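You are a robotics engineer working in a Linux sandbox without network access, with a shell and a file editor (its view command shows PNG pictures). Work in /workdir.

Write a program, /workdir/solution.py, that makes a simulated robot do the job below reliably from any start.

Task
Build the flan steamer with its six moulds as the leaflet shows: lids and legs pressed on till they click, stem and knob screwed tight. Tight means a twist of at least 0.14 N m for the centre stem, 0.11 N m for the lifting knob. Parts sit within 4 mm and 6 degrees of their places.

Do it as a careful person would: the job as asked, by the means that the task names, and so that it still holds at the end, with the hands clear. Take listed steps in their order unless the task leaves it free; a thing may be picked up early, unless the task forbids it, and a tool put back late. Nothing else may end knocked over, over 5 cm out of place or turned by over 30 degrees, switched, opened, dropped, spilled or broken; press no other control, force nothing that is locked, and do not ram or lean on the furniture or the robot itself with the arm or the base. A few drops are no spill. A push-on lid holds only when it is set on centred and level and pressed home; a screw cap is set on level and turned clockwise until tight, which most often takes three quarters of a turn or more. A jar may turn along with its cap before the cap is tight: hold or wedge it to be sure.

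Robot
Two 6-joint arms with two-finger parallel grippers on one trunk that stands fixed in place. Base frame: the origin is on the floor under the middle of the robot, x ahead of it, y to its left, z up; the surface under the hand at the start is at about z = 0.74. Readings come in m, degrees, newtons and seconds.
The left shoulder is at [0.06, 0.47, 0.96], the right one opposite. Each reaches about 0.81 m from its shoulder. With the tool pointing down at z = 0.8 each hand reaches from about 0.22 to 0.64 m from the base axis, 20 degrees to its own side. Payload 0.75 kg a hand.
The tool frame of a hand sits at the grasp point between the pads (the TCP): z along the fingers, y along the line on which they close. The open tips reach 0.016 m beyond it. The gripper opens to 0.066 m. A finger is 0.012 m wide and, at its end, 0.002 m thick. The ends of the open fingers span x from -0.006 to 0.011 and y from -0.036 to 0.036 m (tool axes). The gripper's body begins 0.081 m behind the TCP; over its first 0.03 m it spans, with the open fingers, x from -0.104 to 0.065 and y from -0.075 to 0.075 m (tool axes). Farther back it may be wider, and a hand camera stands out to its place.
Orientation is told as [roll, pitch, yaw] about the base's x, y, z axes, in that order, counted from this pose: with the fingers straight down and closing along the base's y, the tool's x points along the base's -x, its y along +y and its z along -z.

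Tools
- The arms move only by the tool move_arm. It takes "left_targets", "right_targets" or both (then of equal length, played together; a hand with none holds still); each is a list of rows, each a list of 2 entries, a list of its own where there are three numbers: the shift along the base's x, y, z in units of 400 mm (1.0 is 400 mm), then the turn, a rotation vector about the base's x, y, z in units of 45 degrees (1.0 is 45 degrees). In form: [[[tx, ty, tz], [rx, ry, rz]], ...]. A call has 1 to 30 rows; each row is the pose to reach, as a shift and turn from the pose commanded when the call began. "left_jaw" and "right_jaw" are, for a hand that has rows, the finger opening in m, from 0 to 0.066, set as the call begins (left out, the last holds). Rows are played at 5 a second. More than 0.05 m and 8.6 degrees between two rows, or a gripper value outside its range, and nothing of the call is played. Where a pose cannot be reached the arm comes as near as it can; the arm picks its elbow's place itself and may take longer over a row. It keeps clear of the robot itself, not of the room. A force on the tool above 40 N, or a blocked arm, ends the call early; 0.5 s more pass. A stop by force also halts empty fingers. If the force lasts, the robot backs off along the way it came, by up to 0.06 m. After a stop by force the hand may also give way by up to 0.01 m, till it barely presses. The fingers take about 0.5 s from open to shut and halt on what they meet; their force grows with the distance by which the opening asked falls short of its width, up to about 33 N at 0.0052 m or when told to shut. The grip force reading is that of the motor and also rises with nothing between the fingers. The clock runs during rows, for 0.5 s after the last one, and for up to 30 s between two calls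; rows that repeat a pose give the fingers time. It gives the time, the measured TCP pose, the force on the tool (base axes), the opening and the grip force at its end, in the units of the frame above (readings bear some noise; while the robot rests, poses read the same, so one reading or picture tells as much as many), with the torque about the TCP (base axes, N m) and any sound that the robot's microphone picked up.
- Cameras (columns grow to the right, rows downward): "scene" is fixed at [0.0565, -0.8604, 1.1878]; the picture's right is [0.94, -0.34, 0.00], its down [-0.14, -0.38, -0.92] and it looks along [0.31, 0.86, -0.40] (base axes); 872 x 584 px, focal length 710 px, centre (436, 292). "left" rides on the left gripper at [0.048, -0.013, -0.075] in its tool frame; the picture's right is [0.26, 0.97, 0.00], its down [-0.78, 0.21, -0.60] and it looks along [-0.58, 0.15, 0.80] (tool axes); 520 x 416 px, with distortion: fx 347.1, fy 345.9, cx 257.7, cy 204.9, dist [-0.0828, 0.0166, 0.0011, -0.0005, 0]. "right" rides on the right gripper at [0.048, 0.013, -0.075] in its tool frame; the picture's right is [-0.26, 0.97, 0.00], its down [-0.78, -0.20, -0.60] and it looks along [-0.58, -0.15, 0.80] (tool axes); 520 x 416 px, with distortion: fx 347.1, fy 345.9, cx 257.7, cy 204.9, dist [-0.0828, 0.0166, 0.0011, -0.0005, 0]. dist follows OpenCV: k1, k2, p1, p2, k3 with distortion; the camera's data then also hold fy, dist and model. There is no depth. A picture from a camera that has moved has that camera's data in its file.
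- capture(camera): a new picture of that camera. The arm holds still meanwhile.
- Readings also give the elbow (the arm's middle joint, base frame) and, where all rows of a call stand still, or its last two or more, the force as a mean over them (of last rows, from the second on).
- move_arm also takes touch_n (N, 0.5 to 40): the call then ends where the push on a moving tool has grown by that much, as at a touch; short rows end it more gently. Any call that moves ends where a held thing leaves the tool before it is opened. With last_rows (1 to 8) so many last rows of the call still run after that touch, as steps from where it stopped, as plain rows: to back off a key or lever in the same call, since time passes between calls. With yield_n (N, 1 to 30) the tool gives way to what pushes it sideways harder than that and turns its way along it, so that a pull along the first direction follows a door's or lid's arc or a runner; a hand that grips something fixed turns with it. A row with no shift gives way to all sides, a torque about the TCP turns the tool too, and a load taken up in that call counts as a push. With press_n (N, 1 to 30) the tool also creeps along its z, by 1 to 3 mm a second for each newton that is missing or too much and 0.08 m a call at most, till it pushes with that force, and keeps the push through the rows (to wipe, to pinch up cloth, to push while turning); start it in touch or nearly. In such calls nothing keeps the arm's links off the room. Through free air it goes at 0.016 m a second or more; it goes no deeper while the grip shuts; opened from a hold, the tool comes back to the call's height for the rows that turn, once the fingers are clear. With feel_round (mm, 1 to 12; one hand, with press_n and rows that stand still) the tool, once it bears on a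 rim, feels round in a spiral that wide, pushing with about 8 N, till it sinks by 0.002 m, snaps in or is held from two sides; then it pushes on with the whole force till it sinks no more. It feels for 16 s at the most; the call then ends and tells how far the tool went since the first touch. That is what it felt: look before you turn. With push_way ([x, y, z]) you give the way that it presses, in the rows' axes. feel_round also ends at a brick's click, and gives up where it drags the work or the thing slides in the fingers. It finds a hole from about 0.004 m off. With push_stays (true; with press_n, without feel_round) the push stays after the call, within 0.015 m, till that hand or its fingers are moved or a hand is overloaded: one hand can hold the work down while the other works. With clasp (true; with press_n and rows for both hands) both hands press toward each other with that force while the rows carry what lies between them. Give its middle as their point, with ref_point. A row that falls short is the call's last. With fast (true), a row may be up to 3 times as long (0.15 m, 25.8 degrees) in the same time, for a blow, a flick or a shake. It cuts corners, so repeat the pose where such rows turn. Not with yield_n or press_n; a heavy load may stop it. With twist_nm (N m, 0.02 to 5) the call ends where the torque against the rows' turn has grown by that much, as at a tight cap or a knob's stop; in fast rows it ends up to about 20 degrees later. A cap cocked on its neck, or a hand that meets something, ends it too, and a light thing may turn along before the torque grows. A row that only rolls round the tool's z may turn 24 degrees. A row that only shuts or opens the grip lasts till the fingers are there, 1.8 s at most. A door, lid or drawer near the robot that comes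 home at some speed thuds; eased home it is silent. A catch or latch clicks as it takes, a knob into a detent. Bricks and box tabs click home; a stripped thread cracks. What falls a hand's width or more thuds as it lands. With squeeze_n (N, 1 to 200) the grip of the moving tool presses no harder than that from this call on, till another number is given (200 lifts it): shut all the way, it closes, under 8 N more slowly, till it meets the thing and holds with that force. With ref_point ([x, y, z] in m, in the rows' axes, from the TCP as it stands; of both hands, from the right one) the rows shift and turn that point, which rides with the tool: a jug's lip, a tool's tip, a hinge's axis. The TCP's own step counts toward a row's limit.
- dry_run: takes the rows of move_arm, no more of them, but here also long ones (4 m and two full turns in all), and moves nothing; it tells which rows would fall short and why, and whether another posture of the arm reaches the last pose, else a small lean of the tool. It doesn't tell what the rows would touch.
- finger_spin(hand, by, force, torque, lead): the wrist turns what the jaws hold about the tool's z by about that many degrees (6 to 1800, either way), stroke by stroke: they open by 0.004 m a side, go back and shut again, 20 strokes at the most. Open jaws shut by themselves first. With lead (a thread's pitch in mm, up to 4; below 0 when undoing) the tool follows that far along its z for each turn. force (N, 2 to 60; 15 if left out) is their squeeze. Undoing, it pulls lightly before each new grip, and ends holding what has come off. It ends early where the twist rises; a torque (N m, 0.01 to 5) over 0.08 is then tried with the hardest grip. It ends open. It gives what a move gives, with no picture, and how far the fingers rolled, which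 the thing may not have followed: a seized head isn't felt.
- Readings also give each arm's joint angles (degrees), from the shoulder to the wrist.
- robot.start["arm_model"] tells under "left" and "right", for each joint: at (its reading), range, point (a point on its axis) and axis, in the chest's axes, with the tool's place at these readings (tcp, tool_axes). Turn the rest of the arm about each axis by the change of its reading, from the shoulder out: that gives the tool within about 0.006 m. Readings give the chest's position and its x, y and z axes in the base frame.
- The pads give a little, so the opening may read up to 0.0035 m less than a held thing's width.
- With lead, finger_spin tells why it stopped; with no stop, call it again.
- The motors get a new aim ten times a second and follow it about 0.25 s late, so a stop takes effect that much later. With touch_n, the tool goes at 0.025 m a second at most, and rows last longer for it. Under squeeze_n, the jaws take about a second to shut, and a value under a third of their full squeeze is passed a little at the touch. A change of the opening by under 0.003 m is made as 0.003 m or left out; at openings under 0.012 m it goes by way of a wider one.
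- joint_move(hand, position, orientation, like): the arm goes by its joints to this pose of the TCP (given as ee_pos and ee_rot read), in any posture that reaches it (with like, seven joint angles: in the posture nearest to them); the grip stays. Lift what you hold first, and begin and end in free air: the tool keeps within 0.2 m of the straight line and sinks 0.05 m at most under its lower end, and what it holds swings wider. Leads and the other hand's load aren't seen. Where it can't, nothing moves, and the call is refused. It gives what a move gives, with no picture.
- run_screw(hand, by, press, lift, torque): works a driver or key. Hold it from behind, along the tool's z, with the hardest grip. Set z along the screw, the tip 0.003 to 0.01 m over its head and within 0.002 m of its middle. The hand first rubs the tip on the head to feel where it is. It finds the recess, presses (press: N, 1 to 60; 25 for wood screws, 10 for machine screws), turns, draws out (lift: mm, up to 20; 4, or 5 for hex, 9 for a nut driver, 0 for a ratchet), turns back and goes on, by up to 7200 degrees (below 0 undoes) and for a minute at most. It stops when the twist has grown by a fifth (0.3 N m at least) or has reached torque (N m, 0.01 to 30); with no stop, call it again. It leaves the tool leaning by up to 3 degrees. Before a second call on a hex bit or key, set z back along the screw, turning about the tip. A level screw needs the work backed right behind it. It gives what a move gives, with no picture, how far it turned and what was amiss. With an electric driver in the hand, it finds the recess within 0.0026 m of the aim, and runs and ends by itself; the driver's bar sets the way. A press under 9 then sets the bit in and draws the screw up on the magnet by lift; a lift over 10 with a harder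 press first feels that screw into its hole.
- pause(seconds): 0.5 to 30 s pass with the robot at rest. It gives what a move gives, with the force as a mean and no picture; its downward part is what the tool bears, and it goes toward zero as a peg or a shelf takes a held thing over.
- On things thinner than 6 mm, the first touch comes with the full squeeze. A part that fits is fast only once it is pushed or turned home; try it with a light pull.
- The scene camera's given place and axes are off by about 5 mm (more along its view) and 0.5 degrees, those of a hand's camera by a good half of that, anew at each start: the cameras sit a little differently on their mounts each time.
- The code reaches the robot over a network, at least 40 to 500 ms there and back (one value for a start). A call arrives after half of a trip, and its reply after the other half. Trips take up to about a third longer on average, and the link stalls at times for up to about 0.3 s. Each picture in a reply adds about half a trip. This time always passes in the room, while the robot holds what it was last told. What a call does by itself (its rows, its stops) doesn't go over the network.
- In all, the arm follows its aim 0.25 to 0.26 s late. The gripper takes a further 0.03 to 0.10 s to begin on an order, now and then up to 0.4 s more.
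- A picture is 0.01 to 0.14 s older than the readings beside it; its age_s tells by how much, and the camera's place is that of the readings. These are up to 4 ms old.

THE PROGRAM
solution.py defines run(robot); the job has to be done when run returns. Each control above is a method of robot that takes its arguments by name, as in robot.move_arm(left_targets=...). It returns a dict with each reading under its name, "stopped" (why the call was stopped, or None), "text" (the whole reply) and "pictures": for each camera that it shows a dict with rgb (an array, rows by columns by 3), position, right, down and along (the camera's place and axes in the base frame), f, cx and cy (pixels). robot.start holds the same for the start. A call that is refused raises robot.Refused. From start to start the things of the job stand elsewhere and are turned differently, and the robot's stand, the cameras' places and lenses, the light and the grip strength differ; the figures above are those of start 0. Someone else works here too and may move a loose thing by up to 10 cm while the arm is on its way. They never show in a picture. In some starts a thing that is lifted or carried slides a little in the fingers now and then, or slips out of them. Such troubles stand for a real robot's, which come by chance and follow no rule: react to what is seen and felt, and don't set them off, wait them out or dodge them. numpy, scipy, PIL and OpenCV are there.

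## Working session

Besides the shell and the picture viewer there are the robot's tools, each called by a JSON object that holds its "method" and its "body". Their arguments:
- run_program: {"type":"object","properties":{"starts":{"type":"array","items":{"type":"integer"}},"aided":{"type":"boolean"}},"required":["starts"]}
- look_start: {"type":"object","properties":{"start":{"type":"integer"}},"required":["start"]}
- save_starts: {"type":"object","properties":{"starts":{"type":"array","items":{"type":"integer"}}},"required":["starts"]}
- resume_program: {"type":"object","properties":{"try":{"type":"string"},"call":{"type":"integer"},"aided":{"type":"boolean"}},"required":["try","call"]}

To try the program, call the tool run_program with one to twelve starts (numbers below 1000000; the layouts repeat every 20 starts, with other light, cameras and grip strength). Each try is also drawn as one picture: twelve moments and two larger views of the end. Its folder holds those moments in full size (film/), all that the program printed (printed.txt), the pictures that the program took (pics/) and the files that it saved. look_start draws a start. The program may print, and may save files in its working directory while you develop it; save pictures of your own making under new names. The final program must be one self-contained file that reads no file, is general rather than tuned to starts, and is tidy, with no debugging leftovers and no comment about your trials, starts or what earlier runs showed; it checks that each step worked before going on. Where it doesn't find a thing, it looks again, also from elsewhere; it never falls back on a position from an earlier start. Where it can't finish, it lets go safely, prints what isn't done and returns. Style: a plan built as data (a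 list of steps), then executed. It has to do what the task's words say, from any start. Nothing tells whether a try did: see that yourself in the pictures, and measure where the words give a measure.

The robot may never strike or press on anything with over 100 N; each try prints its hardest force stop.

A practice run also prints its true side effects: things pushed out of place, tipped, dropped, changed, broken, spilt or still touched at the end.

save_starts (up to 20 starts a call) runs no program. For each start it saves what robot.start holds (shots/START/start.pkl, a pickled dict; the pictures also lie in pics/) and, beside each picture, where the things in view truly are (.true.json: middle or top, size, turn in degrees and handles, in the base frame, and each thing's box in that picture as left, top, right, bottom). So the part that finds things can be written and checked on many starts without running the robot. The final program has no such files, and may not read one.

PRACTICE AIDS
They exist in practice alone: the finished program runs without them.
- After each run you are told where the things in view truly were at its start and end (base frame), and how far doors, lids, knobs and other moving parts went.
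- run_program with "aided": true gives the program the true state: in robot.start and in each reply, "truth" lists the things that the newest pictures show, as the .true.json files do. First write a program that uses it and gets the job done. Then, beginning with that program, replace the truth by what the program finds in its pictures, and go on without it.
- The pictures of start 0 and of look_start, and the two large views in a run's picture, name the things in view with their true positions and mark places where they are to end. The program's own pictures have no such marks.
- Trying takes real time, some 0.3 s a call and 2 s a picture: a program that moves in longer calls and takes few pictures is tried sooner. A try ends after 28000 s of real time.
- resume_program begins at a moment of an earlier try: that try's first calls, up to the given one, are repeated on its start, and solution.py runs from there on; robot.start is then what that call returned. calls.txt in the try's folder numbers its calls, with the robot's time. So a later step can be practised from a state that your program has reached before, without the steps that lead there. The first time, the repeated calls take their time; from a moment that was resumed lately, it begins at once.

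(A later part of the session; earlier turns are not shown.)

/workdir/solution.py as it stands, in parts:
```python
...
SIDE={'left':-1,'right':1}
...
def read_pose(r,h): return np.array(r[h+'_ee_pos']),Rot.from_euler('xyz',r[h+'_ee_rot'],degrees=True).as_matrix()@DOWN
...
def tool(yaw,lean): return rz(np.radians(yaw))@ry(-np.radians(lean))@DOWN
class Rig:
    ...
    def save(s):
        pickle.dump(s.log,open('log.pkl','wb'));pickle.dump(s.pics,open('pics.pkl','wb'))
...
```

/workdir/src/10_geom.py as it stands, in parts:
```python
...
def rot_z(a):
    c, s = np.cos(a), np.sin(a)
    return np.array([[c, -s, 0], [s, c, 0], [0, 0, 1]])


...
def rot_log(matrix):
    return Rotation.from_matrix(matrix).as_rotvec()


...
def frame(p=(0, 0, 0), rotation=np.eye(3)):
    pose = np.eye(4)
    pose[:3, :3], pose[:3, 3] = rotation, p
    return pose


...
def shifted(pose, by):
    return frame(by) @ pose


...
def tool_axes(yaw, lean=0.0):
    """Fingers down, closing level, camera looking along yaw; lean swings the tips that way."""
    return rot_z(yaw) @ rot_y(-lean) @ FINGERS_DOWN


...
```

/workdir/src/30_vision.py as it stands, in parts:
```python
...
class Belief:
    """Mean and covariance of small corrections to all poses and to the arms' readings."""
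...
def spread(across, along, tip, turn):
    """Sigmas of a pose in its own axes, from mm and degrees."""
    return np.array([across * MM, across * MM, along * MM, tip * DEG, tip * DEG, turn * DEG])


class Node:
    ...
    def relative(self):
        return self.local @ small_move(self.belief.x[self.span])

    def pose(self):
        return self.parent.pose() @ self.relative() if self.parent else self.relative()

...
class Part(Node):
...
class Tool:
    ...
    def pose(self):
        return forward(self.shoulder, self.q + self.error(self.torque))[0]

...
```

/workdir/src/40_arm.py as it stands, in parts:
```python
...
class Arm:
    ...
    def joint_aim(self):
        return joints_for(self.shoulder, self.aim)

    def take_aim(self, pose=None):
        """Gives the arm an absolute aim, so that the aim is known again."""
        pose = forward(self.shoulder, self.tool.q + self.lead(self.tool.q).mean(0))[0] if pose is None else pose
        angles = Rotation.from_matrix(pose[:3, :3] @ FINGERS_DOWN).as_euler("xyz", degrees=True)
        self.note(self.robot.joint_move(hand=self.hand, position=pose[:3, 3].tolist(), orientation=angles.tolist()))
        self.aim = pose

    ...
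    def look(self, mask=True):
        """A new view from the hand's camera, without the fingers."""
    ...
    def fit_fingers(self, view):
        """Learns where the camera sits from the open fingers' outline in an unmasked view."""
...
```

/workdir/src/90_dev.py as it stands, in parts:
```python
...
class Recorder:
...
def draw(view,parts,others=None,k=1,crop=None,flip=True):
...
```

```bash
cd /workdir; cat src/30_vision.py
```

```text
# ---------------------------------------------------------------- pictures

def sample(image, uv):
    """The image's values at pixel positions of any shape; zero outside it."""
    flat = uv.reshape(-1, 2).astype(np.float32)
    count, width = len(flat), 4096 if len(flat) > 4096 else max(len(flat), 1)
    flat = np.resize(flat, (max(1, -(-count // width)), width, 2))
    values = cv2.remap(image, flat, None, cv2.INTER_LINEAR)
    return values.reshape(-1, *image.shape[2:])[:count].reshape(*uv.shape[:-1], *image.shape[2:])


def picture_pose(picture):
    axes = np.c_[picture["right"], picture["down"], picture["along"]]
    return frame(picture["position"], Rotation.from_matrix(axes).as_matrix())


class View:
    """One picture, with its lens, its edge maps and the node that carries the camera."""

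    def __init__(self, picture, camera):
        self.camera = camera
        self.rgb = np.asarray(picture["rgb"])
        self.focal = np.array([picture["f"], picture.get("fy", picture["f"])])
        self.centre = np.array([picture["cx"], picture["cy"]])
        self.dist = np.array(picture.get("dist", np.zeros(5)))
        self.smooth = cv2.GaussianBlur(self.rgb.astype(np.float32), (0, 0), 0.7)
        levels = np.sqrt(self.smooth + 12) * 22
        gx, gy = cv2.Scharr(levels, -1, 1, 0) / 32, cv2.Scharr(levels, -1, 0, 1) / 32
        self.tensor = np.dstack([(gx * gx).sum(2), (gx * gy).sum(2), (gy * gy).sum(2)])
        self.floor = max(3.0, 1.6 * np.sqrt(np.median(self.tensor[..., 0] + self.tensor[..., 2])))
        self.clear = np.ones(self.rgb.shape[:2], np.float32)
        self.clear[:3] = self.clear[-3:] = self.clear[:, :3] = self.clear[:, -3:] = 0
        self.fields = {}

    def project(self, points, pose=None):
        pose = self.camera.pose() if pose is None else pose
        local = (points - pose[:3, 3]) @ pose[:3, :3]
        depth = np.maximum(local[..., 2], MM)
        x, y = np.clip(local[..., 0] / depth, -1.6, 1.6), np.clip(local[..., 1] / depth, -1.6, 1.6)
        k1, k2, p1, p2 = self.dist[:4]
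        r2 = x * x + y * y
        radial = 1 + r2 * (k1 + r2 * k2)
        return np.stack([x * radial + 2 * p1 * x * y + p2 * (r2 + 2 * x * x),
                         y * radial + p1 * (r2 + 2 * y * y) + 2 * p2 * x * y], -1) * self.focal + self.centre

    def project_edges(self, points, tangents, pose=None):
        """Pixel positions and unit normals of edge points."""
        pose = self.camera.pose() if pose is None else pose
        uv = self.project(points, pose)
        along = self.project(points + 1e-4 * tangents, pose) - uv
        along /= norm(along)[..., None] + 1e-12
        return uv, np.stack([along[..., 1], -along[..., 0]], -1)

    def agreement(self, uv, normals, blur):
        """About 1 where the picture has an edge across the normal, 0 in blank or cluttered places."""
        if blur not in self.fields:
            xx, xy, yy = cv2.split(self.tensor)
            peak = cv2.dilate(xx + yy, np.ones((3, 3), np.uint8))
            weight = self.clear * ((xx + yy) / (peak + 1e-6)) ** 2 / (peak + (1.5 * self.floor) ** 2)
            field = np.dstack([(xx - yy) * weight, 2 * xy * weight])
            self.fields[blur] = cv2.GaussianBlur(field, (0, 0), blur) * np.hypot(1, 1.5 * blur)
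        values = sample(self.fields[blur], uv)
        nx, ny = normals[..., 0], normals[..., 1]
        return np.minimum(values[..., 0] * (nx * nx - ny * ny) + values[..., 1] * 2 * nx * ny, 1)

    def nearest_edges(self, uv, normals, reach):
        """For each point the offset along its normal to the best edge nearby, and how sure it is."""
        offsets = np.arange(-reach - 0.5, reach + 0.51, 0.5)
        t = sample(self.tensor, uv[:, None] + offsets[:, None] * normals[:, None])
        nx, ny = normals[:, :1], normals[:, 1:]
        across = np.maximum(t[..., 0] * nx * nx + 2 * t[..., 1] * nx * ny + t[..., 2] * ny * ny, 0)
        aligned = across > 0.75 * (t[..., 0] + t[..., 2])
        g = cv2.blur(np.sqrt(across), (3, 1))
        mid = g[:, 1:-1]
        peaks = (mid > g[:, :-2]) & (mid >= g[:, 2:]) & (mid > self.floor) & aligned[:, 1:-1]
        merit = peaks * np.minimum(mid, 5 * self.floor) * np.exp(-(offsets[1:-1] / reach) ** 2)
        rows, best = np.arange(len(uv)), merit.argmax(1) + 1
        a, b, c = g[rows, best - 1], g[rows, best], g[rows, best + 1]
        offset = offsets[best] + np.clip(0.25 * (a - c) / np.minimum(a - 2 * b + c, -1e-6), -0.5, 0.5)
        return offset, (merit.max(1) > 0) * np.minimum(b / (3 * self.floor), 1)


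# ---------------------------------------------------------------- what is known, and how well

class Belief:
    """Mean and covariance of small corrections to all poses and to the arms' readings."""

    def __init__(self):
        self.x = np.zeros(0)
        self.cov = np.zeros((0, 0))

    def add(self, sigmas):
        span = slice(len(self.x), len(self.x) + len(sigmas))
        self.x = np.r_[self.x, np.zeros(len(sigmas))]
        self.cov = np.pad(self.cov, (0, len(sigmas)))
        self.loosen(span, sigmas)
        return span

    def loosen(self, span, sigmas):
        self.cov[span, span] += np.diag(np.square(sigmas))

    def fade(self, span, keep, sigmas):
        """Keeps only this share of what is known about the span."""
        self.x[span] *= keep
        self.cov[span, :] *= keep
        self.cov[:, span] *= keep
        self.loosen(span, np.sqrt(1 - keep ** 2) * np.asarray(sigmas))

    def solve(self, prior, jacobian, residual, weight):
        """Best state for measurements linearised at the present one, and the covariance it takes off."""
        used = np.flatnonzero(np.abs(jacobian).sum(0))
        j = jacobian[:, used]
        info = j.T @ (j * weight[:, None])
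        spread = self.cov[:, used]
        mix = np.linalg.inv(np.eye(len(used)) + info @ spread[used])
        pull = mix @ (j.T @ (weight * (j @ (self.x - prior)[used] - residual)))
        return prior + spread @ pull, spread @ mix @ info @ spread.T, pull @ spread[used] @ pull


def spread(across, along, tip, turn):
    """Sigmas of a pose in its own axes, from mm and degrees."""
    return np.array([across * MM, across * MM, along * MM, tip * DEG, tip * DEG, turn * DEG])


class Node:
    """A frame that stands in the room or rides on another one."""

    def __init__(self, belief, parent, local, sigmas):
        self.belief, self.parent, self.local = belief, parent, local
        self.span = belief.add(sigmas)

    def relative(self):
        return self.local @ small_move(self.belief.x[self.span])

    def pose(self):
        return self.parent.pose() @ self.relative() if self.parent else self.relative()

    def place(self):
        return self.pose()[:3, 3]

    def jacobian(self):
        j = self.parent.jacobian() if self.parent else np.zeros((6, len(self.belief.x)))
        j[:, self.span] = twists(self.pose())
        return j

    def put(self, parent, local, sigmas):
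        self.parent, self.local = parent, local
        self.belief.fade(self.span, 0.0, sigmas)

    def loosen(self, sigmas):
        self.belief.loosen(self.span, sigmas)


class Part(Node):
    def __init__(self, belief, kind, pose, sigmas):
        super().__init__(belief, None, pose, sigmas)
        self.kind, self.shape = kind, SHAPES[kind]


class Tool:
    """An arm's true tool frame: the read joints plus fixed offsets, flex under weight, and play."""

    OFFSET = DEG * np.array([1.0, 1.2, 1.8, 3.0, 2.5, 3.0])
    FLEX = DEG * np.array([0.01, 0.8, 1.0, 4.0, 5.0, 0.01])
    PLAY = DEG * np.array([0.05, 0.06, 0.08, 0.15, 0.15, 0.15])

    def __init__(self, belief, shoulder):
        self.belief, self.shoulder = belief, shoulder
        self.offset, self.flex, self.play = (belief.add(s) for s in (self.OFFSET, self.FLEX, self.PLAY))
        self.q = None

    def load(self, q):
        """Gravity's torque on the joints, in kg m."""
        pose, axes, points = forward(self.shoulder, q)
        masses = [(0.5, points[2], 2), (0.8, points[3], 3), (0.9, apply(pose, (-0.01, 0, -0.1)), 6)]
        return sum(mass * (axes * np.cross(at - points, -UP)).sum(1) * (np.arange(6) < joints)
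                   for mass, at, joints in masses)

    def read(self, pose):
        q = joints_for(self.shoulder, pose)
        if self.q is not None:
            self.belief.fade(self.play, np.exp(-np.abs(q - self.q).max() / (15 * DEG)), self.PLAY)
        self.q, self.torque = q, self.load(q)

    def error(self, torque):
        x = self.belief.x
        return x[self.offset] + x[self.flex] * torque + x[self.play]

    def pose(self):
        return forward(self.shoulder, self.q + self.error(self.torque))[0]

    def jacobian(self):
        _, axes, points = forward(self.shoulder, self.q + self.error(self.torque))
        j = np.zeros((6, len(self.belief.x)))
        j[:, self.offset] = j[:, self.play] = np.c_[np.cross(points, axes), axes].T
        j[:, self.flex] = j[:, self.play] * self.torque
        return j

    def reading_for(self, pose):
        """The joint readings at which the tool truly has this pose; None if out of reach."""
        q = joints_for(self.shoulder, pose)
        return None if q is None else q - self.error(self.load(q))


# ---------------------------------------------------------------- fitting edges

def outline(view, part, others=(), pixels=3.0, pose=None):
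    """The part's edges that the view can see: points and tangents in its frame, and weights."""
    pose = part.pose() if pose is None else pose
    eye = view.camera.place()
    middle = apply(pose, (0, 0, part.shape.height / 2))
    step = pixels * norm(eye - middle) / view.focal[0]
    points, tangents, weights = part.shape.edges(apply(inverse(pose), eye), step)
    world = apply(pose, points)
    seen = np.flatnonzero(sample(view.clear, view.project(world)) > 0.99)
    for thing in [part] + [other for other in others if other is not part]:
        into = inverse(pose if thing is part else thing.pose())
        local, local_eye = apply(into, world[seen]), apply(into, eye)
        size = np.hypot(thing.shape.radius, thing.shape.height / 2)
        ray = local_eye - local
        near = norm(np.cross(ray, local - (0, 0, thing.shape.height / 2))) < size * norm(ray)
        if near.any():
            seen = np.delete(seen, np.flatnonzero(near)[thing.shape.hides(local[near], local_eye)])
    return points[seen], tangents[seen], weights[seen]


def edge_rows(view, node, points, tangents):
    """Pixels and normals of a node's edge points, and how each pixel moves with the state."""
    pose, camera = node.pose(), view.camera.pose()
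    world = apply(pose, points)
    uv, normals = view.project_edges(world, tangents @ pose[:3, :3].T, camera)
    slope = ((view.project(world + 1e-5 * np.eye(3)[:, None], camera) - uv) * normals).sum(2).T / 1e-5
    return uv, normals, np.c_[slope, np.cross(world, slope)] @ (node.jacobian() - view.camera.jacobian())


def refine(view, outlines, prior, reaches=(3, 2, 2, 1.5, 1.5)):
    """Moves the state till the outlines lie on edges. Gives each node's share of matched edge,
    the covariance this takes off, and how surprising the new state is."""
    belief = view.camera.belief
    for reach in reaches:
        rows, shares = [], {}
        for node, (points, tangents, weights) in outlines.items():
            uv, normals, jacobian = edge_rows(view, node, points, tangents)
            offset, sure = view.nearest_edges(uv, normals, reach)
            trust = weights * sure * min(1.0, 120 / weights.sum())
            rows.append((jacobian, -offset, trust / (1 + (2.5 * offset / reach) ** 2)))
            shares[node] = (weights * (sure > 0) * (np.abs(offset) < 0.9)).sum() / weights.sum()
        belief.x, gain, surprise = belief.solve(prior, *(np.concatenate(column) for column in zip(*rows)))
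    return shares, gain, surprise


def best_shift(view, uv, normals, weights, reach, blur):
    """The shift of an outline in the picture, within reach, that puts most of it on edges."""
    steps = np.arange(-int(reach / blur), int(reach / blur) + 1) * blur
    shifts = np.stack(np.meshgrid(steps, steps), -1).reshape(-1, 2)
    scores = view.agreement(uv + shifts[:, None], normals, blur) @ weights / weights.sum()
    return scores.max(), shifts[scores.argmax()]


def search(view, outlines, prior, tries):
    """Tries states drawn from the belief, each slid to where it matches best; gives the best few."""
    belief = view.camera.belief
    thin = max(1, sum(len(o[0]) for o in outlines.values()) // 130)
    rows = [(*edge_rows(view, node, o[0][::thin], o[1][::thin]), o[2][::thin]) for node, o in outlines.items()]
    uv, normals, jacobian, weights = (np.concatenate(column) for column in zip(*rows))
    used = np.flatnonzero(np.abs(jacobian).sum(0))
    values, vectors = np.linalg.eigh(belief.cov[np.ix_(used, used)])
    root = vectors * np.sqrt(np.maximum(values, 0))
    doubt = norm(jacobian[:, used] @ root).max()
    blur = 1.0 if doubt < 6 else 2.0
    dice = np.random.default_rng(0)
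    found = []
    for k in range(tries if doubt > 1.5 else 1):
        draw = root @ dice.normal(size=len(used)) * (k > 0)
        slide = np.linalg.lstsq(normals, jacobian[:, used] @ draw, rcond=None)[0]
        moved = uv + normals * (jacobian[:, used] @ draw - normals @ slide)[:, None]
        score, shift = best_shift(view, moved, normals, weights, np.clip(3 * doubt, 2, 60), blur)
        found.append((score, ((moved + shift - uv) * normals).sum(1)))
    found.sort(key=lambda entry: -entry[0])
    return [belief.solve(prior, jacobian, -offsets, weights)[0] for _, offsets in found[:4]]


def fit(view, parts, others=(), need=0.55, tries=16):
    """Fits parts that hang together to a view; see fit_outlines."""
    def outlines():
        seen = {part: outline(view, part, others) for part in parts}
        return {part: o for part, o in seen.items() if o[2].sum() > 8}

    return fit_outlines(view, outlines, need, tries)


def fit_outlines(view, outlines, need, tries):
    """Changes the belief only if the outlines match the view well enough.
    Gives the share of them that matched, or None if too little of them is in view."""
    belief = view.camera.belief
    prior = belief.x.copy()

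    def total(seen, shares):
        return np.average([shares[p] for p in seen], weights=[seen[p][2].sum() for p in seen])

    seen = outlines()
    if sum(o[2].sum() for o in seen.values()) < 15:
        return None
    results = []
    for belief.x in search(view, seen, prior, tries):
        shares, _, surprise = refine(view, seen, prior, (4, 3, 2, 1.5))
        results.append((total(seen, shares) - 0.003 * surprise, belief.x))
    belief.x = max(results, key=lambda entry: entry[0])[1]
    seen = outlines() or seen
    shares, gain, surprise = refine(view, seen, prior, (2, 1.5, 1.5))
    share = total(seen, shares) - 0.003 * max(0, surprise - 20)
    if share < need:
        belief.x = prior
    else:
        belief.cov = belief.cov - (gain + gain.T) / 2
    return share
```

```bash
cd /workdir; cat src/40_arm.py src/90_dev.py dev.py mont.py
```

```text
# ---------------------------------------------------------------- the arms

OPEN = 0.066


class Trouble(Exception):
    """A step did not go as planned."""


def read_pose(reply, hand):
    turn = Rotation.from_euler("xyz", reply[hand + "_ee_rot"], degrees=True).as_matrix()
    return frame(reply[hand + "_ee_pos"], turn @ FINGERS_DOWN)


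def between(a, b, share, pivot=0.0):
    """A pose part of the way from a to b; the point pivot behind the TCP goes straight."""
    turn = rot_exp(share * rot_log(b[:3, :3] @ a[:3, :3].T)) @ a[:3, :3]
    start, end = apply(a, (0, 0, -pivot)), apply(b, (0, 0, -pivot))
    return frame(start + share * (end - start) + turn[:, 2] * pivot, turn)


def rows_needed(a, b, step, angle):
    turned = norm(rot_log(b[:3, :3] @ a[:3, :3].T))
    return max(1, int(np.ceil(max(norm(b[:3, 3] - a[:3, 3]) / step, turned / angle))))


class Arm:
    """Moves one hand to true poses, leading each joint by its friction and sag."""

    def __init__(self, robot, belief, hand):
        start = robot.start
        self.robot, self.belief, self.hand = robot, belief, hand
        self.shoulder = np.array(start["arm_model"][hand]["point"][1]) + start["chest position"]
        self.tool = Tool(belief, self.shoulder)
        self.aim = read_pose(start, hand)
        self.mount = inverse(self.aim) @ picture_pose(start["pictures"][hand])
        self.camera = Node(belief, self.tool, self.mount, spread(2.5, 3.0, 0.25, 0.25))
        self.lead_trim = np.zeros((2, 6))
        self.note(start)

    def note(self, reply):
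        self.reply = reply
        self.width = reply[self.hand + "_grip_width"]
        self.force = np.array(reply[self.hand + "_force"])
        self.tool.read(read_pose(reply, self.hand))

    def pose(self):
        return self.tool.pose()

    def heading(self, point):
        return bearing(point - self.shoulder)

    def lead(self, q):
        """How far the aim must be from each joint for it to move down (row 0) or up (row 1)."""
        load = self.tool.load(q)
        return self.lead_trim + DEG * np.array([[-0.17, -0.25 - 2.4 * load[1], -0.1 - 2.0 * load[2], -0.2, -0.15, -0.2],
                                                [0.17, -0.25, 0.1, 0.2, 0.25, 0.2]])

    def joint_aim(self):
        return joints_for(self.shoulder, self.aim)

    def take_aim(self, pose=None):
        """Gives the arm an absolute aim, so that the aim is known again."""
        pose = forward(self.shoulder, self.tool.q + self.lead(self.tool.q).mean(0))[0] if pose is None else pose
        angles = Rotation.from_matrix(pose[:3, :3] @ FINGERS_DOWN).as_euler("xyz", degrees=True)
        self.note(self.robot.joint_move(hand=self.hand, position=pose[:3, 3].tolist(), orientation=angles.tolist()))
        self.aim = pose

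    def play(self, aims, jaw=None, **options):
        """Plays joint aims as rows. Gives False if the robot stopped early."""
        poses = [self.aim]
        for aim in aims:
            last, pose = poses[-1], forward(self.shoulder, aim)[0]
            n = rows_needed(last, pose, 0.048, 8.3 * DEG)
            poses += [between(last, pose, (k + 1) / n) for k in range(n)]
        if jaw is not None:
            options[self.hand + "_jaw"] = float(np.clip(jaw, 0, OPEN))
        for first in range(1, len(poses), 30):
            batch = poses[first:first + 30]
            options[self.hand + "_targets"] = [[((p - self.aim)[:3, 3] / 0.4).tolist(),
                                                (rot_log(p[:3, :3] @ self.aim[:3, :3].T) / (45 * DEG)).tolist()]
                                               for p in batch]
            self.note(self.robot.move_arm(**options))
            self.aim = batch[-1]
            if self.reply["stopped"] or "out of reach" in self.reply["text"]:
                return False
        return True

    def follow(self, poses, rest=1, learn=True, **options):
        """Takes the tool through true poses, one a row."""
        path = [self.tool.q] + [self.tool.reading_for(pose) for pose in poses]
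        if any(q is None for q in path):
            raise Trouble("a place is out of reach")
        aims, bias, way = [], self.joint_aim() - self.tool.q, np.zeros(6)
        for before, q in zip(path, path[1:]):
            low, high = self.lead(q)
            moving = np.abs(q - before) > 0.012 * DEG
            new = np.where(moving, np.where(q > before, high, low), np.clip(bias, low, high))
            if not aims and np.abs(new - bias).max() > 0.3 * DEG:
                aims.append(before + bias + 0.8 * (new - bias))
            step = q - before
            way = np.where(way * step > 0, way + step, np.where(moving, step, way))
            bias = new
            aims.append(q + bias)
        done = self.play(aims + aims[-1:] * rest, **options)
        if done and learn:
            miss = np.clip(path[-1] - self.tool.q, -0.5 * DEG, 0.5 * DEG)
            went = (self.tool.q - path[0]) * way > 0
            self.lead_trim += 0.4 * miss * [way < -0.1 * DEG, way > 0.1 * DEG] * np.where(went, 1, 0.5)
        return done

    def go(self, pose, step=0.04, **options):
        """A straight move of the tool."""
        here = self.pose()
        n = rows_needed(here, pose, step, 7.5 * DEG)
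        return self.follow([between(here, pose, (k + 1) / n) for k in range(n)], **options)

    def finger_corners(self):
        spans = np.array([[[0, self.width / 2, 0]], [[0, -self.width / 2, 0]]])
        return (FINGERS + spans) * (1, SIDE[self.hand], 1)

    def look(self, mask=True):
        """A new view from the hand's camera, without the fingers."""
        picture = self.robot.capture(camera=self.hand)["pictures"][self.hand]
        self.tool.read(picture_pose(picture) @ inverse(self.mount))
        view = View(picture, self.camera)
        for corners in self.finger_corners() if mask else ():
            outer = corners[0] + 0.6 * (corners[0] - corners[1])
            for piece in (np.vstack([corners[:4], outer, corners[-2:]]), corners[3:]):
                hull = cv2.convexHull(view.project(piece, self.camera.relative()).round().astype(np.int32))
                cv2.fillConvexPoly(view.clear, hull, 0)
                cv2.polylines(view.clear, [hull], True, 0, 9)
        return view

    def fit_fingers(self, view):
        """Learns where the camera sits from the open fingers' outline in an unmasked view."""
        points, tangents = [], []
        for corners in self.finger_corners():
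            for a, b, n in zip(corners, corners[1:], (30, 6, 40)):
                points.append(a + np.linspace(0.1, 0.9, n)[:, None] * (b - a))
                tangents.append(np.tile((b - a) / norm(b - a), (n, 1)))
        lines = np.vstack(points), np.vstack(tangents), np.ones(152)
        return fit_outlines(view, lambda: {self.tool: lines}, 0.7, 40)


# ---------------------------------------------------------------- DEV ONLY
import pickle, time, traceback
class Recorder:
    def __init__(s, robot):
        s.robot=robot; s.start=robot.start; s.Refused=robot.Refused; s.log=[]; s.n=0
    def __getattr__(s, name):
        def call(**kw):
            r=getattr(s.robot,name)(**kw); s.n+=1
            q=dict(r); q['pictures']={c:{**p,'rgb':cv2.imencode('.webp',np.asarray(p['rgb']),[cv2.IMWRITE_WEBP_QUALITY,97])[1]} for c,p in r.get('pictures',{}).items()}
            s.log.append((name,dict(kw),q))
            extra=[l for l in r['text'].split('\n') if not l.startswith(('t:','left_','right_','chest','taken')) and 'joints allow' not in l]
            if extra or r['stopped']: print('  #%d'%s.n,name,'STOP' if r['stopped'] else '',r['stopped'] or '',' | '.join(extra)[:300])
            return r
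        return call
    def save(s):
        pickle.dump((s.start,s.log),open('rec.pkl','wb'))
np.set_printoptions(precision=2,suppress=True,linewidth=190)
def draw(view,parts,others=None,k=1,crop=None,flip=True):
    im=cv2.resize(np.ascontiguousarray(view.rgb[...,::-1]),None,fx=k,fy=k,interpolation=cv2.INTER_CUBIC);U=[]
    for c in cv2.findContours((view.clear<.5).astype(np.uint8),cv2.RETR_LIST,cv2.CHAIN_APPROX_SIMPLE)[0]: cv2.polylines(im,[(c*k).astype(np.int32)],True,(0,0,160))
    for p in parts:
        o=outline(view,p,parts if others is None else others,3.0)
        if len(o[0])==0: continue
        uv=(view.project(apply(p.pose(),o[0]))+.5)*k-.5;U.append(uv)
        for u in uv.round().astype(int):
            if 0<=u[0]<im.shape[1] and 0<=u[1]<im.shape[0]: im[u[1]:u[1]+1+(k>2),u[0]:u[0]+1+(k>2)]=(0,255,0)
    if crop and U:
        U=np.vstack(U);c=(U.min(0)+U.max(0))/2
        im=cv2.getRectSubPix(im,crop,(float(round(c[0])),float(round(c[1]))))
    return im[::-1,::-1].copy() if flip else im
import glob,pickle,sys,time,json
for f in sorted(glob.glob('/workdir/src/*.py')): exec(compile(open(f).read(),f,'exec'))
from mont import mont
def load(run):
    start,log=pickle.load(open(run+'/rec.pkl','rb'))
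    for n,kw,r in log:
        for p in r['pictures'].values(): p['rgb']=cv2.imdecode(p['rgb'],1)
    return start,log
import sys,cv2,numpy as np,os
def mont(ims,out,cols=3,scale=1.0,labels=None):
    L=[]
    for i,im in enumerate(ims):
        lab=labels[i] if labels else None
        if isinstance(im,str):
            lab=lab or os.path.basename(im); im=cv2.imread(im)
        im=cv2.resize(im,None,fx=scale,fy=scale,interpolation=cv2.INTER_CUBIC if scale>1 else cv2.INTER_AREA)
        if lab: cv2.putText(im,lab,(4,im.shape[0]-6),cv2.FONT_HERSHEY_SIMPLEX,0.5,(0,255,255),1)
        L.append(im)
    h=max(i.shape[0] for i in L);w=max(i.shape[1] for i in L)
    cols=min(cols,len(L));rows=(len(L)+cols-1)//cols
    M=np.zeros((rows*h,cols*w,3),np.uint8)
    for i,im in enumerate(L): M[i//cols*h:i//cols*h+im.shape[0],i%cols*w:i%cols*w+im.shape[1]]=im
    cv2.imwrite(out,M)
if __name__=='__main__':
    mont(sys.argv[4:],sys.argv[1],int(sys.argv[2]),float(sys.argv[3]))
```

View /workdir/start0/pics/000_scene.png

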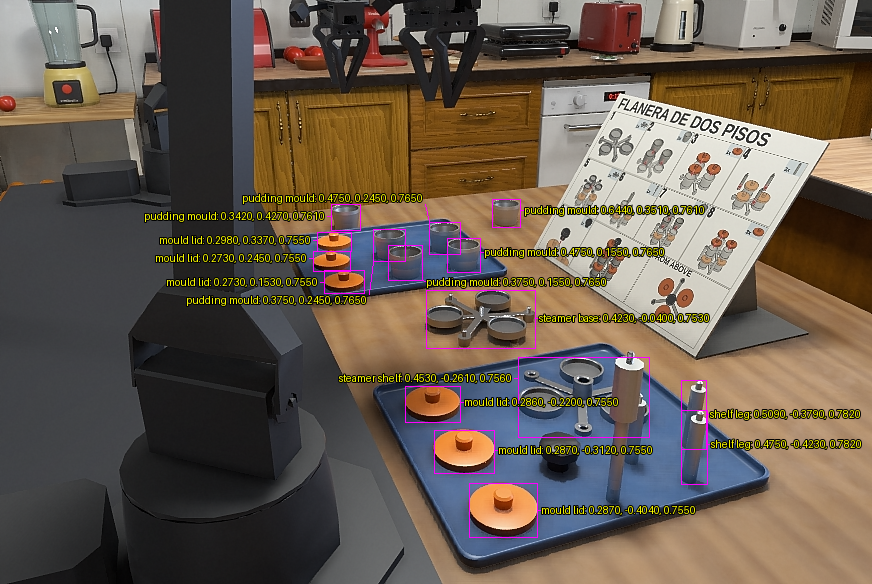

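```bash
cd /workdir; cat g3.py; cat exp.py | head -80; ls runs runs/005_start0 shots/0 shots/0/pics; cat shots/0/pics/*scene*.true.json | head -80
```

```text
from dev import *
P=pickle.load(open('runs/005_start0/pics.pkl','rb'));S=pickle.load(open('shots/0/start.pkl','rb'))
M={h:cv2.erode((np.max([p['pic']['rgb'].max(2) for p in P if p['cam']==h and p['tag']!='press'],0)>90).astype(np.uint8),np.ones((7,7),np.uint8)) for h in SIDE}
B=Belief();tools={};cams={}
for h in SIDE:
    tools[h]=Tool(B,np.array([.06,-.47*SIDE[h],.96]))
    cams[h]=Node(B,tools[h],inverse(read_pose(S,h))@picture_pose(S['pictures'][h]),spread(2.5,3,.3,.3))
parts=[Part(B,'base',frame((.423,-.04,.74),rot_z(-12*DEG)),spread(.5,.1,.03,.5)),Part(B,'shelf',frame((.453,-.261,.744)),spread(.5,.2,.03,.5))]
for k,L in dict(mould=[(475,245),(475,155),(375,245),(375,155)],lid=[(298,337),(273,245),(273,153),(286,-220),(287,-312),(287,-404)],leg=[(509,-379),(475,-423),(439,-379)]).items():
    parts+=[Part(B,k,frame((x*MM,y*MM,.744)),spread(.5,.2,.03,.01)) for x,y in L]
parts+=[Part(B,'stem',frame((.3895,-.424,.744)),spread(1,.2,.03,.01)),Part(B,'knob',frame((.368,-.362,.744),rot_z(22.5*DEG)),spread(2,.2,.03,10))]
V=[]
for i,p in enumerate(P):
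    if p['tag']=='press': continue
    h=p['cam'];tools[h].read(picture_pose(p['pic'])@inverse(cams[h].local))
    v=View(p['pic'],cams[h]);v.clear*=M[h];t=time.time()
    s=[(q.kind,fit(v,[q],parts,need=.55 if q.kind in('base','shelf') else .5)) for q in parts]
    if 0:print(i,' '.join('%s %.2f'%x for x in s if x[1] is not None),'%.1fs'%(time.time()-t))
    V.append((i,p['pic'],h,cams[h].pose(),[(q.kind,q.pose(),x[1]) for q,x in zip(parts,s)]))
for h in SIDE: print(h,B.x[tools[h].offset]/DEG,B.x[tools[h].flex]/DEG,cams[h].local[:3,:3]@B.x[cams[h].span][:3]/MM)
for q in parts[:2]+parts[-2:]: print(q.kind,q.place()*1000)
pickle.dump((V,M),open('tmp/V.pkl','wb'))
def run(robot):
    g=Rig(robot);rng=np.random.default_rng(0)
    g.jm('left',[0.33,0.25,1.0],tool(-35,0))
    h='right';g.jm(h,[0.29,-0.03,0.90],tool(60,0));q0=g.cmd[h].copy()
    for j in (5,4,2,0):
        q=g.cmd[h].copy();q[j]+=np.radians(2);g.goq(h,q,'j%d'%j,1)
        for k in range(9):
            q=g.cmd[h].copy();q[j]+=np.radians(0.1 if j else 0.04);g.goq(h,q,'j%d'%j,1)
    g.goq(h,ik(h,np.array([0.29,-0.03,0.78]),tool(60,0)),'down',right_jaw=0.0)
    for k in range(1,14):
        g.goq(h,ik(h,np.array([0.29,-0.03,0.78-0.004*k]),tool(60,0)),'p%d'%k,2)
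        if k%2==0 or g.last['right_force'][2]>8: g.cap(h,'press')
        if g.last['right_force'][2]>25: break
    for k in range(k-1,2,-1):
        g.goq(h,ik(h,np.array([0.29,-0.03,0.78-0.004*k]),tool(60,0)),'p%d'%k,2)
    g.goq(h,ik(h,np.array([0.29,-0.03,0.9]),tool(60,0)),'up',right_jaw=0.066)
    def views(h,target,n,tag,zmin,dist=(0.13,0.26),spread=110):
        k=0;target=np.array(target);P=[]
        while len(P)<n:
            yaw=heading(h,target)+rng.uniform(-spread,spread)
            R=tool(yaw,rng.uniform(-25,25))@rx(np.radians(rng.uniform(-10,10)))
            a=R@np.array([-0.58,-0.15*SIDE[h],0.8])+0.15*(R@np.array([.78,0,.6]))
            p=target-a*rng.uniform(*dist)-R@np.array([0.048,0.013*SIDE[h],-0.075])
            q=ik(h,p,R)
            if q is None or q[2]<np.radians(35) or p[2]<zmin or p[0]>0.47 or p[0]<0.26 or q[4]>2.1 or q[4]<0.4: continue
            P.append((yaw,q))
        for yaw,q in sorted(P,key=lambda x:x[0]):
            g.goq(h,q,'view',1);g.cap(h,tag)
    views('right',[0.42,-0.04,0.755],16,'base',0.825)
    g.goq(h,ik(h,np.array([0.36,-0.15,0.95]),tool(20,0)),'view',1)
    for p,yaw,lean in (([0.44,-0.25,0.88],20,0),([0.44,-0.25,0.86],-20,0),([0.44,-0.25,0.86],-70,0),([0.44,-0.22,0.83],-90,10),([0.45,-0.29,0.84],-90,10),([0.42,-0.29,0.83],-90,25),([0.42,-0.29,0.86],-110,25),([0.37,-0.28,0.86],-70,25),([0.37,-0.26,0.83],0,25),([0.37,-0.26,0.96],0,0),([0.31,-0.42,0.96],0,10),([0.33,-0.42,0.86],0,15),([0.33,-0.42,0.96],0,0),([0.39,-0.42,0.95],0,0),([0.33,-0.35,0.96],0,0),([0.33,-0.35,0.82],0,0),([0.29,-0.31,0.82],30,0),([0.33,-0.3,1.0],30,0)):
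        g.goq(h,ik(h,np.array(p),tool(yaw,lean)),'view',1);g.cap(h,'tray')
    g.goq('left',ik('left',np.array([0.33,0.05,0.95]),tool(-55,0)),'view',1)
    views('left',[0.42,-0.04,0.755],8,'base',0.835,spread=70)
    views('left',[0.375,0.2,0.77],8,'mould',0.845)
    g.save()
runs:
003_start0
004_start0
005_start0

runs/005_start0:
calls.txt
film.png
log.pkl
pics.pkl
printed.txt
solution.py

shots/0:
pics
start.pkl

shots/0/pics:
000_left.json
000_left.png
000_left.true.json
000_right.json
000_right.png
000_right.true.json
000_scene.json
000_scene.png
000_scene.true.json
{"time_s": 0.0, "things": [{"name": "steamer base", "centre": [0.423, -0.04, 0.753], "size": [0.142, 0.155, 0.027], "yaw": -102.0, "tilt": 0, "foot_top_z": [0.74, 0.767], "box": [426, 290, 535, 348]}, {"name": "pudding mould", "centre": [0.644, 0.351, 0.761], "size": [0.054, 0.054, 0.042], "yaw": 42.0, "tilt": 0, "foot_top_z": [0.74, 0.782], "box": [492, 199, 520, 227]}, {"name": "pudding mould", "centre": [0.475, 0.245, 0.765], "size": [0.054, 0.054, 0.042], "yaw": -90.0, "tilt": 0, "foot_top_z": [0.744, 0.786], "box": [429, 222, 460, 254]}, {"name": "pudding mould", "centre": [0.475, 0.155, 0.765], "size": [0.054, 0.054, 0.042], "yaw": -90.0, "tilt": 0, "foot_top_z": [0.744, 0.786], "box": [447, 238, 480, 272]}, {"name": "pudding mould", "centre": [0.342, 0.427, 0.761], "size": [0.054, 0.054, 0.042], "yaw": 44.0, "tilt": 0, "foot_top_z": [0.74, 0.782], "box": [331, 204, 360, 230]}, {"name": "pudding mould", "centre": [0.375, 0.245, 0.765], "size": [0.054, 0.054, 0.042], "yaw": -90.0, "tilt": 0, "foot_top_z": [0.744, 0.786], "box": [373, 229, 405, 261]}, {"name": "pudding mould", "centre": [0.375, 0.155, 0.765], "size": [0.054, 0.054, 0.042], "yaw": -90.0, "tilt": 0, "foot_top_z": [0.744, 0.786], "box":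 [388, 245, 422, 280]}, {"name": "steamer shelf", "centre": [0.453, -0.261, 0.756], "size": [0.142, 0.155, 0.024], "yaw": -90.0, "tilt": 0, "foot_top_z": [0.744, 0.768], "box": [518, 357, 649, 437]}, {"name": "mould lid", "centre": [0.298, 0.337, 0.755], "size": [0.061, 0.061, 0.022], "yaw": -13.0, "tilt": 0, "foot_top_z": [0.744, 0.766], "box": [317, 232, 351, 251]}, {"name": "mould lid", "centre": [0.273, 0.245, 0.755], "size": [0.061, 0.061, 0.022], "yaw": -90.0, "tilt": 0, "foot_top_z": [0.744, 0.766], "box": [313, 251, 350, 271]}, {"name": "mould lid", "centre": [0.273, 0.153, 0.755], "size": [0.061, 0.061, 0.022], "yaw": -90.0, "tilt": 0, "foot_top_z": [0.744, 0.766], "box": [324, 270, 364, 293]}, {"name": "mould lid", "centre": [0.286, -0.22, 0.755], "size": [0.061, 0.061, 0.022], "yaw": -90.0, "tilt": 0, "foot_top_z": [0.744, 0.766], "box": [405, 386, 460, 422]}, {"name": "mould lid", "centre": [0.287, -0.312, 0.755], "size": [0.061, 0.061, 0.022], "yaw": -90.0, "tilt": 0, "foot_top_z": [0.744, 0.766], "box": [434, 430, 494, 473]}, {"name": "mould lid", "centre": [0.287, -0.404, 0.755], "size": [0.061, 0.061, 0.022], "yaw": -90.0, "tilt": 0, "foot_top_z": [0.744, 0.766], "box": [469, 483, 537, 537]}, {"name": "shelf leg", "centre": [0.509, -0.379, 0.782], "size": [0.014, 0.014, 0.077], "yaw": -90.0, "tilt": 0, "foot_top_z": [0.744, 0.821], "box": [681, 380, 706, 449]}, {"name": "shelf leg", "centre": [0.475, -0.423, 0.782], "size": [0.014, 0.014, 0.077], "yaw": -90.0, "tilt": 0, "foot_top_z": [0.744, 0.821], "box": [681, 410, 707, 484]}]}
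```

```bash
cd /workdir; mkdir -p ex; cat > build.sh <<'E'
#!/bin/bash
# build.sh [experiment file]: dev build; without argument the final build
cd /workdir
if [ -z "$1" ]; then cat $(ls src/*.py | grep -v 90_dev) > solution.py; else cat src/*.py "$@" > solution.py; fi
python -m py_compile solution.py && wc -l solution.py
E
chmod +x build.sh
cat > ex/e1.py <<'E'
def known0(B):
    P={'base':Part(B,'base',frame((.4226,-.0401,.74),rot_z(-12*DEG)),spread(3,.3,.05,2)),'shelf':Part(B,'shelf',frame((.453,-.261,.744)),spread(3,.3,.05,2))}
    for k,L in dict(mould=[(475,245),(475,155),(375,245),(375,155)],lid=[(298,337),(273,245),(273,153),(286,-220),(287,-312),(287,-404)],leg=[(509,-379),(475,-423),(439,-379)]).items():
        for i,(x,y) in enumerate(L): P[k+str(i)]=Part(B,k,frame((x*MM,y*MM,.744)),spread(3,.3,.05,.01))
    P['stem']=Part(B,'stem',frame((.3895,-.424,.744)),spread(3,.3,.05,.01));P['knob']=Part(B,'knob',frame((.368,-.362,.744),rot_z(22.5*DEG)),spread(3,.3,.05,10))
    return P
def err(a,goal):
    p=a.pose();return 'dp %s dr %s'%((p[:3,3]-goal[:3,3])/MM,rot_log(p[:3,:3]@goal[:3,:3].T)/DEG)
def run(robot):
    robot=Recorder(robot)
    try: main(robot)
    except Exception: traceback.print_exc()
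    robot.save()
def main(robot):
    B=Belief();A={h:Arm(robot,B,h) for h in SIDE};P=known0(B);n=[0]
    def see(a,names,tag=''):
        v=a.look();s=[(k,fit(v,[P[k]],P.values(),tries=30)) for k in names]
        print('see',a.hand,n[0],[(k,x and round(x,2)) for k,x in s]);cv2.imwrite('v%02d.png'%n[0],draw(v,list(P.values())));n[0]+=1
    for h,a in A.items():
        a.take_aim();print(h,'after aim',(a.joint_aim()-a.tool.q)/DEG,a.reply['t'])
        v=a.look(False);print('mount jump',(a.pose()[:3,3]-read_pose(a.reply,h)[:3,3])/MM,'fingers',a.fit_fingers(v),a.camera.relative()[:3,3]/MM)
    a=A['left'];g=frame((.33,.25,.95),tool_axes(-35*DEG));a.go(g);print(err(a,g));see(a,['mould0','mould1','mould2','mould3','lid1','lid2'])
    a=A['right']
    for p,yaw,lean in (((.38,-.1,.92),55,0),((.38,-.1,.86),20,0),((.40,-.06,.83),50,10)):
        g=frame(p,tool_axes(yaw*DEG,lean*DEG));a.go(g);print(err(a,g),a.reply['t']);see(a,['base','shelf']);print(' after look',err(a,g))
    rng=np.random.default_rng(0)
    g=a.pose()
    for k in range(8):
        g=shifted(g,rng.normal(size=3)*(.006 if k<4 else .002))
        for j in range(3):
            a.go(g,rest=1 if k%2 else 3);print(k,j,err(a,g))
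    print(a.lead_trim/DEG)
E
./build.sh ex/e1.py
```

```text
773 solution.py
```

{"method": "run_program", "body": {"starts": [0], "aided": true}}

```text
start 0: the program ran to its end; ended at 52 s after 36 calls; force stops 0; side effects: none; picture: runs/006_start0/film.png
truly, at the start (base frame, m): steamer base middle [0.423, -0.04, 0.753], turned -102.0 degrees; pudding mould middle [0.644, 0.351, 0.761], turned 42.0 degrees; pudding mould middle [0.475, 0.245, 0.765], turned -90.0 degrees; pudding mould middle [0.475, 0.155, 0.765], turned -90.0 degrees; pudding mould middle [0.342, 0.427, 0.761], turned 44.0 degrees; pudding mould middle [0.375, 0.245, 0.765], turned -90.0 degrees; pudding mould middle [0.375, 0.155, 0.765], turned -90.0 degrees; steamer shelf middle [0.453, -0.261, 0.756], turned -90.0 degrees; mould lid middle [0.298, 0.337, 0.755], turned -13.0 degrees; mould lid middle [0.273, 0.245, 0.755], turned -90.0 degrees; mould lid middle [0.273, 0.153, 0.755], turned -90.0 degrees; mould lid middle [0.286, -0.22, 0.755], turned -90.0 degrees; mould lid middle [0.287, -0.312, 0.755], turned -90.0 degrees; mould lid middle [0.287, -0.404, 0.755], turned -90.0 degrees; shelf leg middle [0.509, -0.379, 0.782], turned -90.0 degrees; shelf leg middle [0.475, -0.423, 0.782], turned -90.0 degrees
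truly, at the end (base frame, m): steamer base middle [0.423, -0.04, 0.753], turned -102.0 degrees; pudding mould middle [0.644, 0.351, 0.761], turned 42.0 degrees; pudding mould middle [0.475, 0.245, 0.765], turned -90.0 degrees; pudding mould middle [0.475, 0.155, 0.765], turned -90.0 degrees; pudding mould middle [0.342, 0.427, 0.761], turned 44.0 degrees; pudding mould middle [0.375, 0.245, 0.765], turned -90.0 degrees; pudding mould middle [0.375, 0.155, 0.765], turned -90.0 degrees; steamer shelf middle [0.453, -0.261, 0.756], turned -90.0 degrees; mould lid middle [0.298, 0.337, 0.755], turned -13.0 degrees; mould lid middle [0.273, 0.245, 0.755], turned -90.0 degrees; mould lid middle [0.273, 0.153, 0.755], turned -90.0 degrees; mould lid middle [0.286, -0.22, 0.755], turned -90.0 degrees; mould lid middle [0.287, -0.312, 0.755], turned -90.0 degrees; mould lid middle [0.287, -0.404, 0.755], turned -90.0 degrees; shelf leg middle [0.509, -0.379, 0.782], turned -90.0 degrees; shelf leg middle [0.475, -0.423, 0.782], turned -90.0 degrees
left after aim [ 0.02 -1.13 -0.59  0.    0.06  0.02] 0.9
mount jump [0.01 0.04 0.05] fingers 0.9802631578947368 [ 50.14 -13.31 -75.76]
right after aim [-0.01 -1.17 -0.44 -0.    0.   -0.01] 2.5
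mount jump [ 0.01 -0.09  0.  ] fingers 0.9868421052631579 [ 49.27   9.88 -76.41]
dp [-0.7 -0.1  0.3] dr [-0.05  0.28 -0.1 ]
see left 0 [('mould0', np.float64(0.94)), ('mould1', np.float64(0.93)), ('mould2', np.float64(0.85)), ('mould3', np.float64(0.93)), ('lid1', np.float64(1.0)), ('lid2', np.float64(0.92))]
dp [0.6 0.9 2.3] dr [ 0.35 -0.37 -0.3 ] 9.3
see right 1 [('base', np.float64(0.86)), ('shelf', np.float64(0.86))]
 after look dp [2.41 0.04 2.46] dr [-2.15 -2.17 -1.63]
dp [-0.5  -1.06 -2.4 ] dr [-0.53  0.54 -0.04] 12.5
see right 2 [('base', np.float64(0.86)), ('shelf', np.float64(0.81))]
 after look dp [-1.77 -1.86 -2.77] dr [-0.71  0.27 -0.12]
dp [0.82 2.12 1.69] dr [ 0.34 -0.24  0.06] 15.2
see right 3 [('base', np.float64(0.83)), ('shelf', None)]
 after look dp [0.63 2.26 1.87] dr [ 0.25 -0.25 -0.1 ]
0 0 dp [0.02 1.07 0.75] dr [ 0.02  0.1  -0.05]
0 1 dp [ 0.6  -1.4  -0.16] dr [ 0.1   0.06 -0.02]
0 2 dp [ 0.73 -1.06 -0.2 ] dr [-0.07 -0.18  0.02]
1 0 dp [-0.04 -0.72 -1.19] dr [-0.28  0.22  0.04]
1 1 dp [-0.67  0.01 -0.3 ] dr [-0.04  0.04  0.16]
1 2 dp [ 1.11 -0.25 -0.2 ] dr [ 0.12 -0.09 -0.23]
2 0 dp [-0.29  0.43 -0.01] dr [ 0.12 -0.23  0.12]
2 1 dp [0.01 0.63 0.09] dr [ 0.12 -0.23  0.11]
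2 2 dp [ 0.97  0.16 -0.02] dr [-0.23  0.15  0.09]
3 0 dp [-0.88 -0.07 -0.21] dr [-0.26  0.21  0.16]
3 1 dp [ 0.38 -1.42 -0.21] dr [-0.02  0.03 -0.11]
3 2 dp [-0.52 -0.12 -1.31] dr [-0.09  0.08 -0.12]
4 0 dp [0.06 0.41 0.91] dr [-0.15  0.13 -0.1 ]
4 1 dp [-0.41  0.17  0.4 ] dr [ 0.17 -0.1   0.04]
4 2 dp [-0.08 -0.12  0.02] dr [ 0.04 -0.12 -0.19]
5 0 dp [ 0.41 -0.24  1.17] dr [-0.04 -0.06 -0.19]
5 1 dp [-0.67 -0.04 -1.39] dr [0.15 0.06 0.28]
5 2 dp [-0.59 -0.28 -1.36] dr [-0.23  0.22  0.33]
6 0 dp [ 0.49  0.17 -0.68] dr [-0.2   0.05 -0.2 ]
6 1 dp [ 0.27 -0.23 -0.2 ] dr [-0.06  0.07 -0.18]
6 2 dp [-0.66 -0.5   0.69] dr [ 0.17 -0.09  0.25]
7 0 dp [-0.43 -0.61  0.1 ] dr [-0.22  0.07  0.19]
7 1 dp [0.52 0.34 0.49] dr [ 0.1  -0.18  0.01]
7 2 dp [1.38 0.34 0.25] dr [ 0.3  -0.08 -0.15]
[[-0.03 -0.13  0.33  0.1   0.03  0.01]
 [-0.05 -0.08  0.14 -0.07 -0.16 -0.02]]
```

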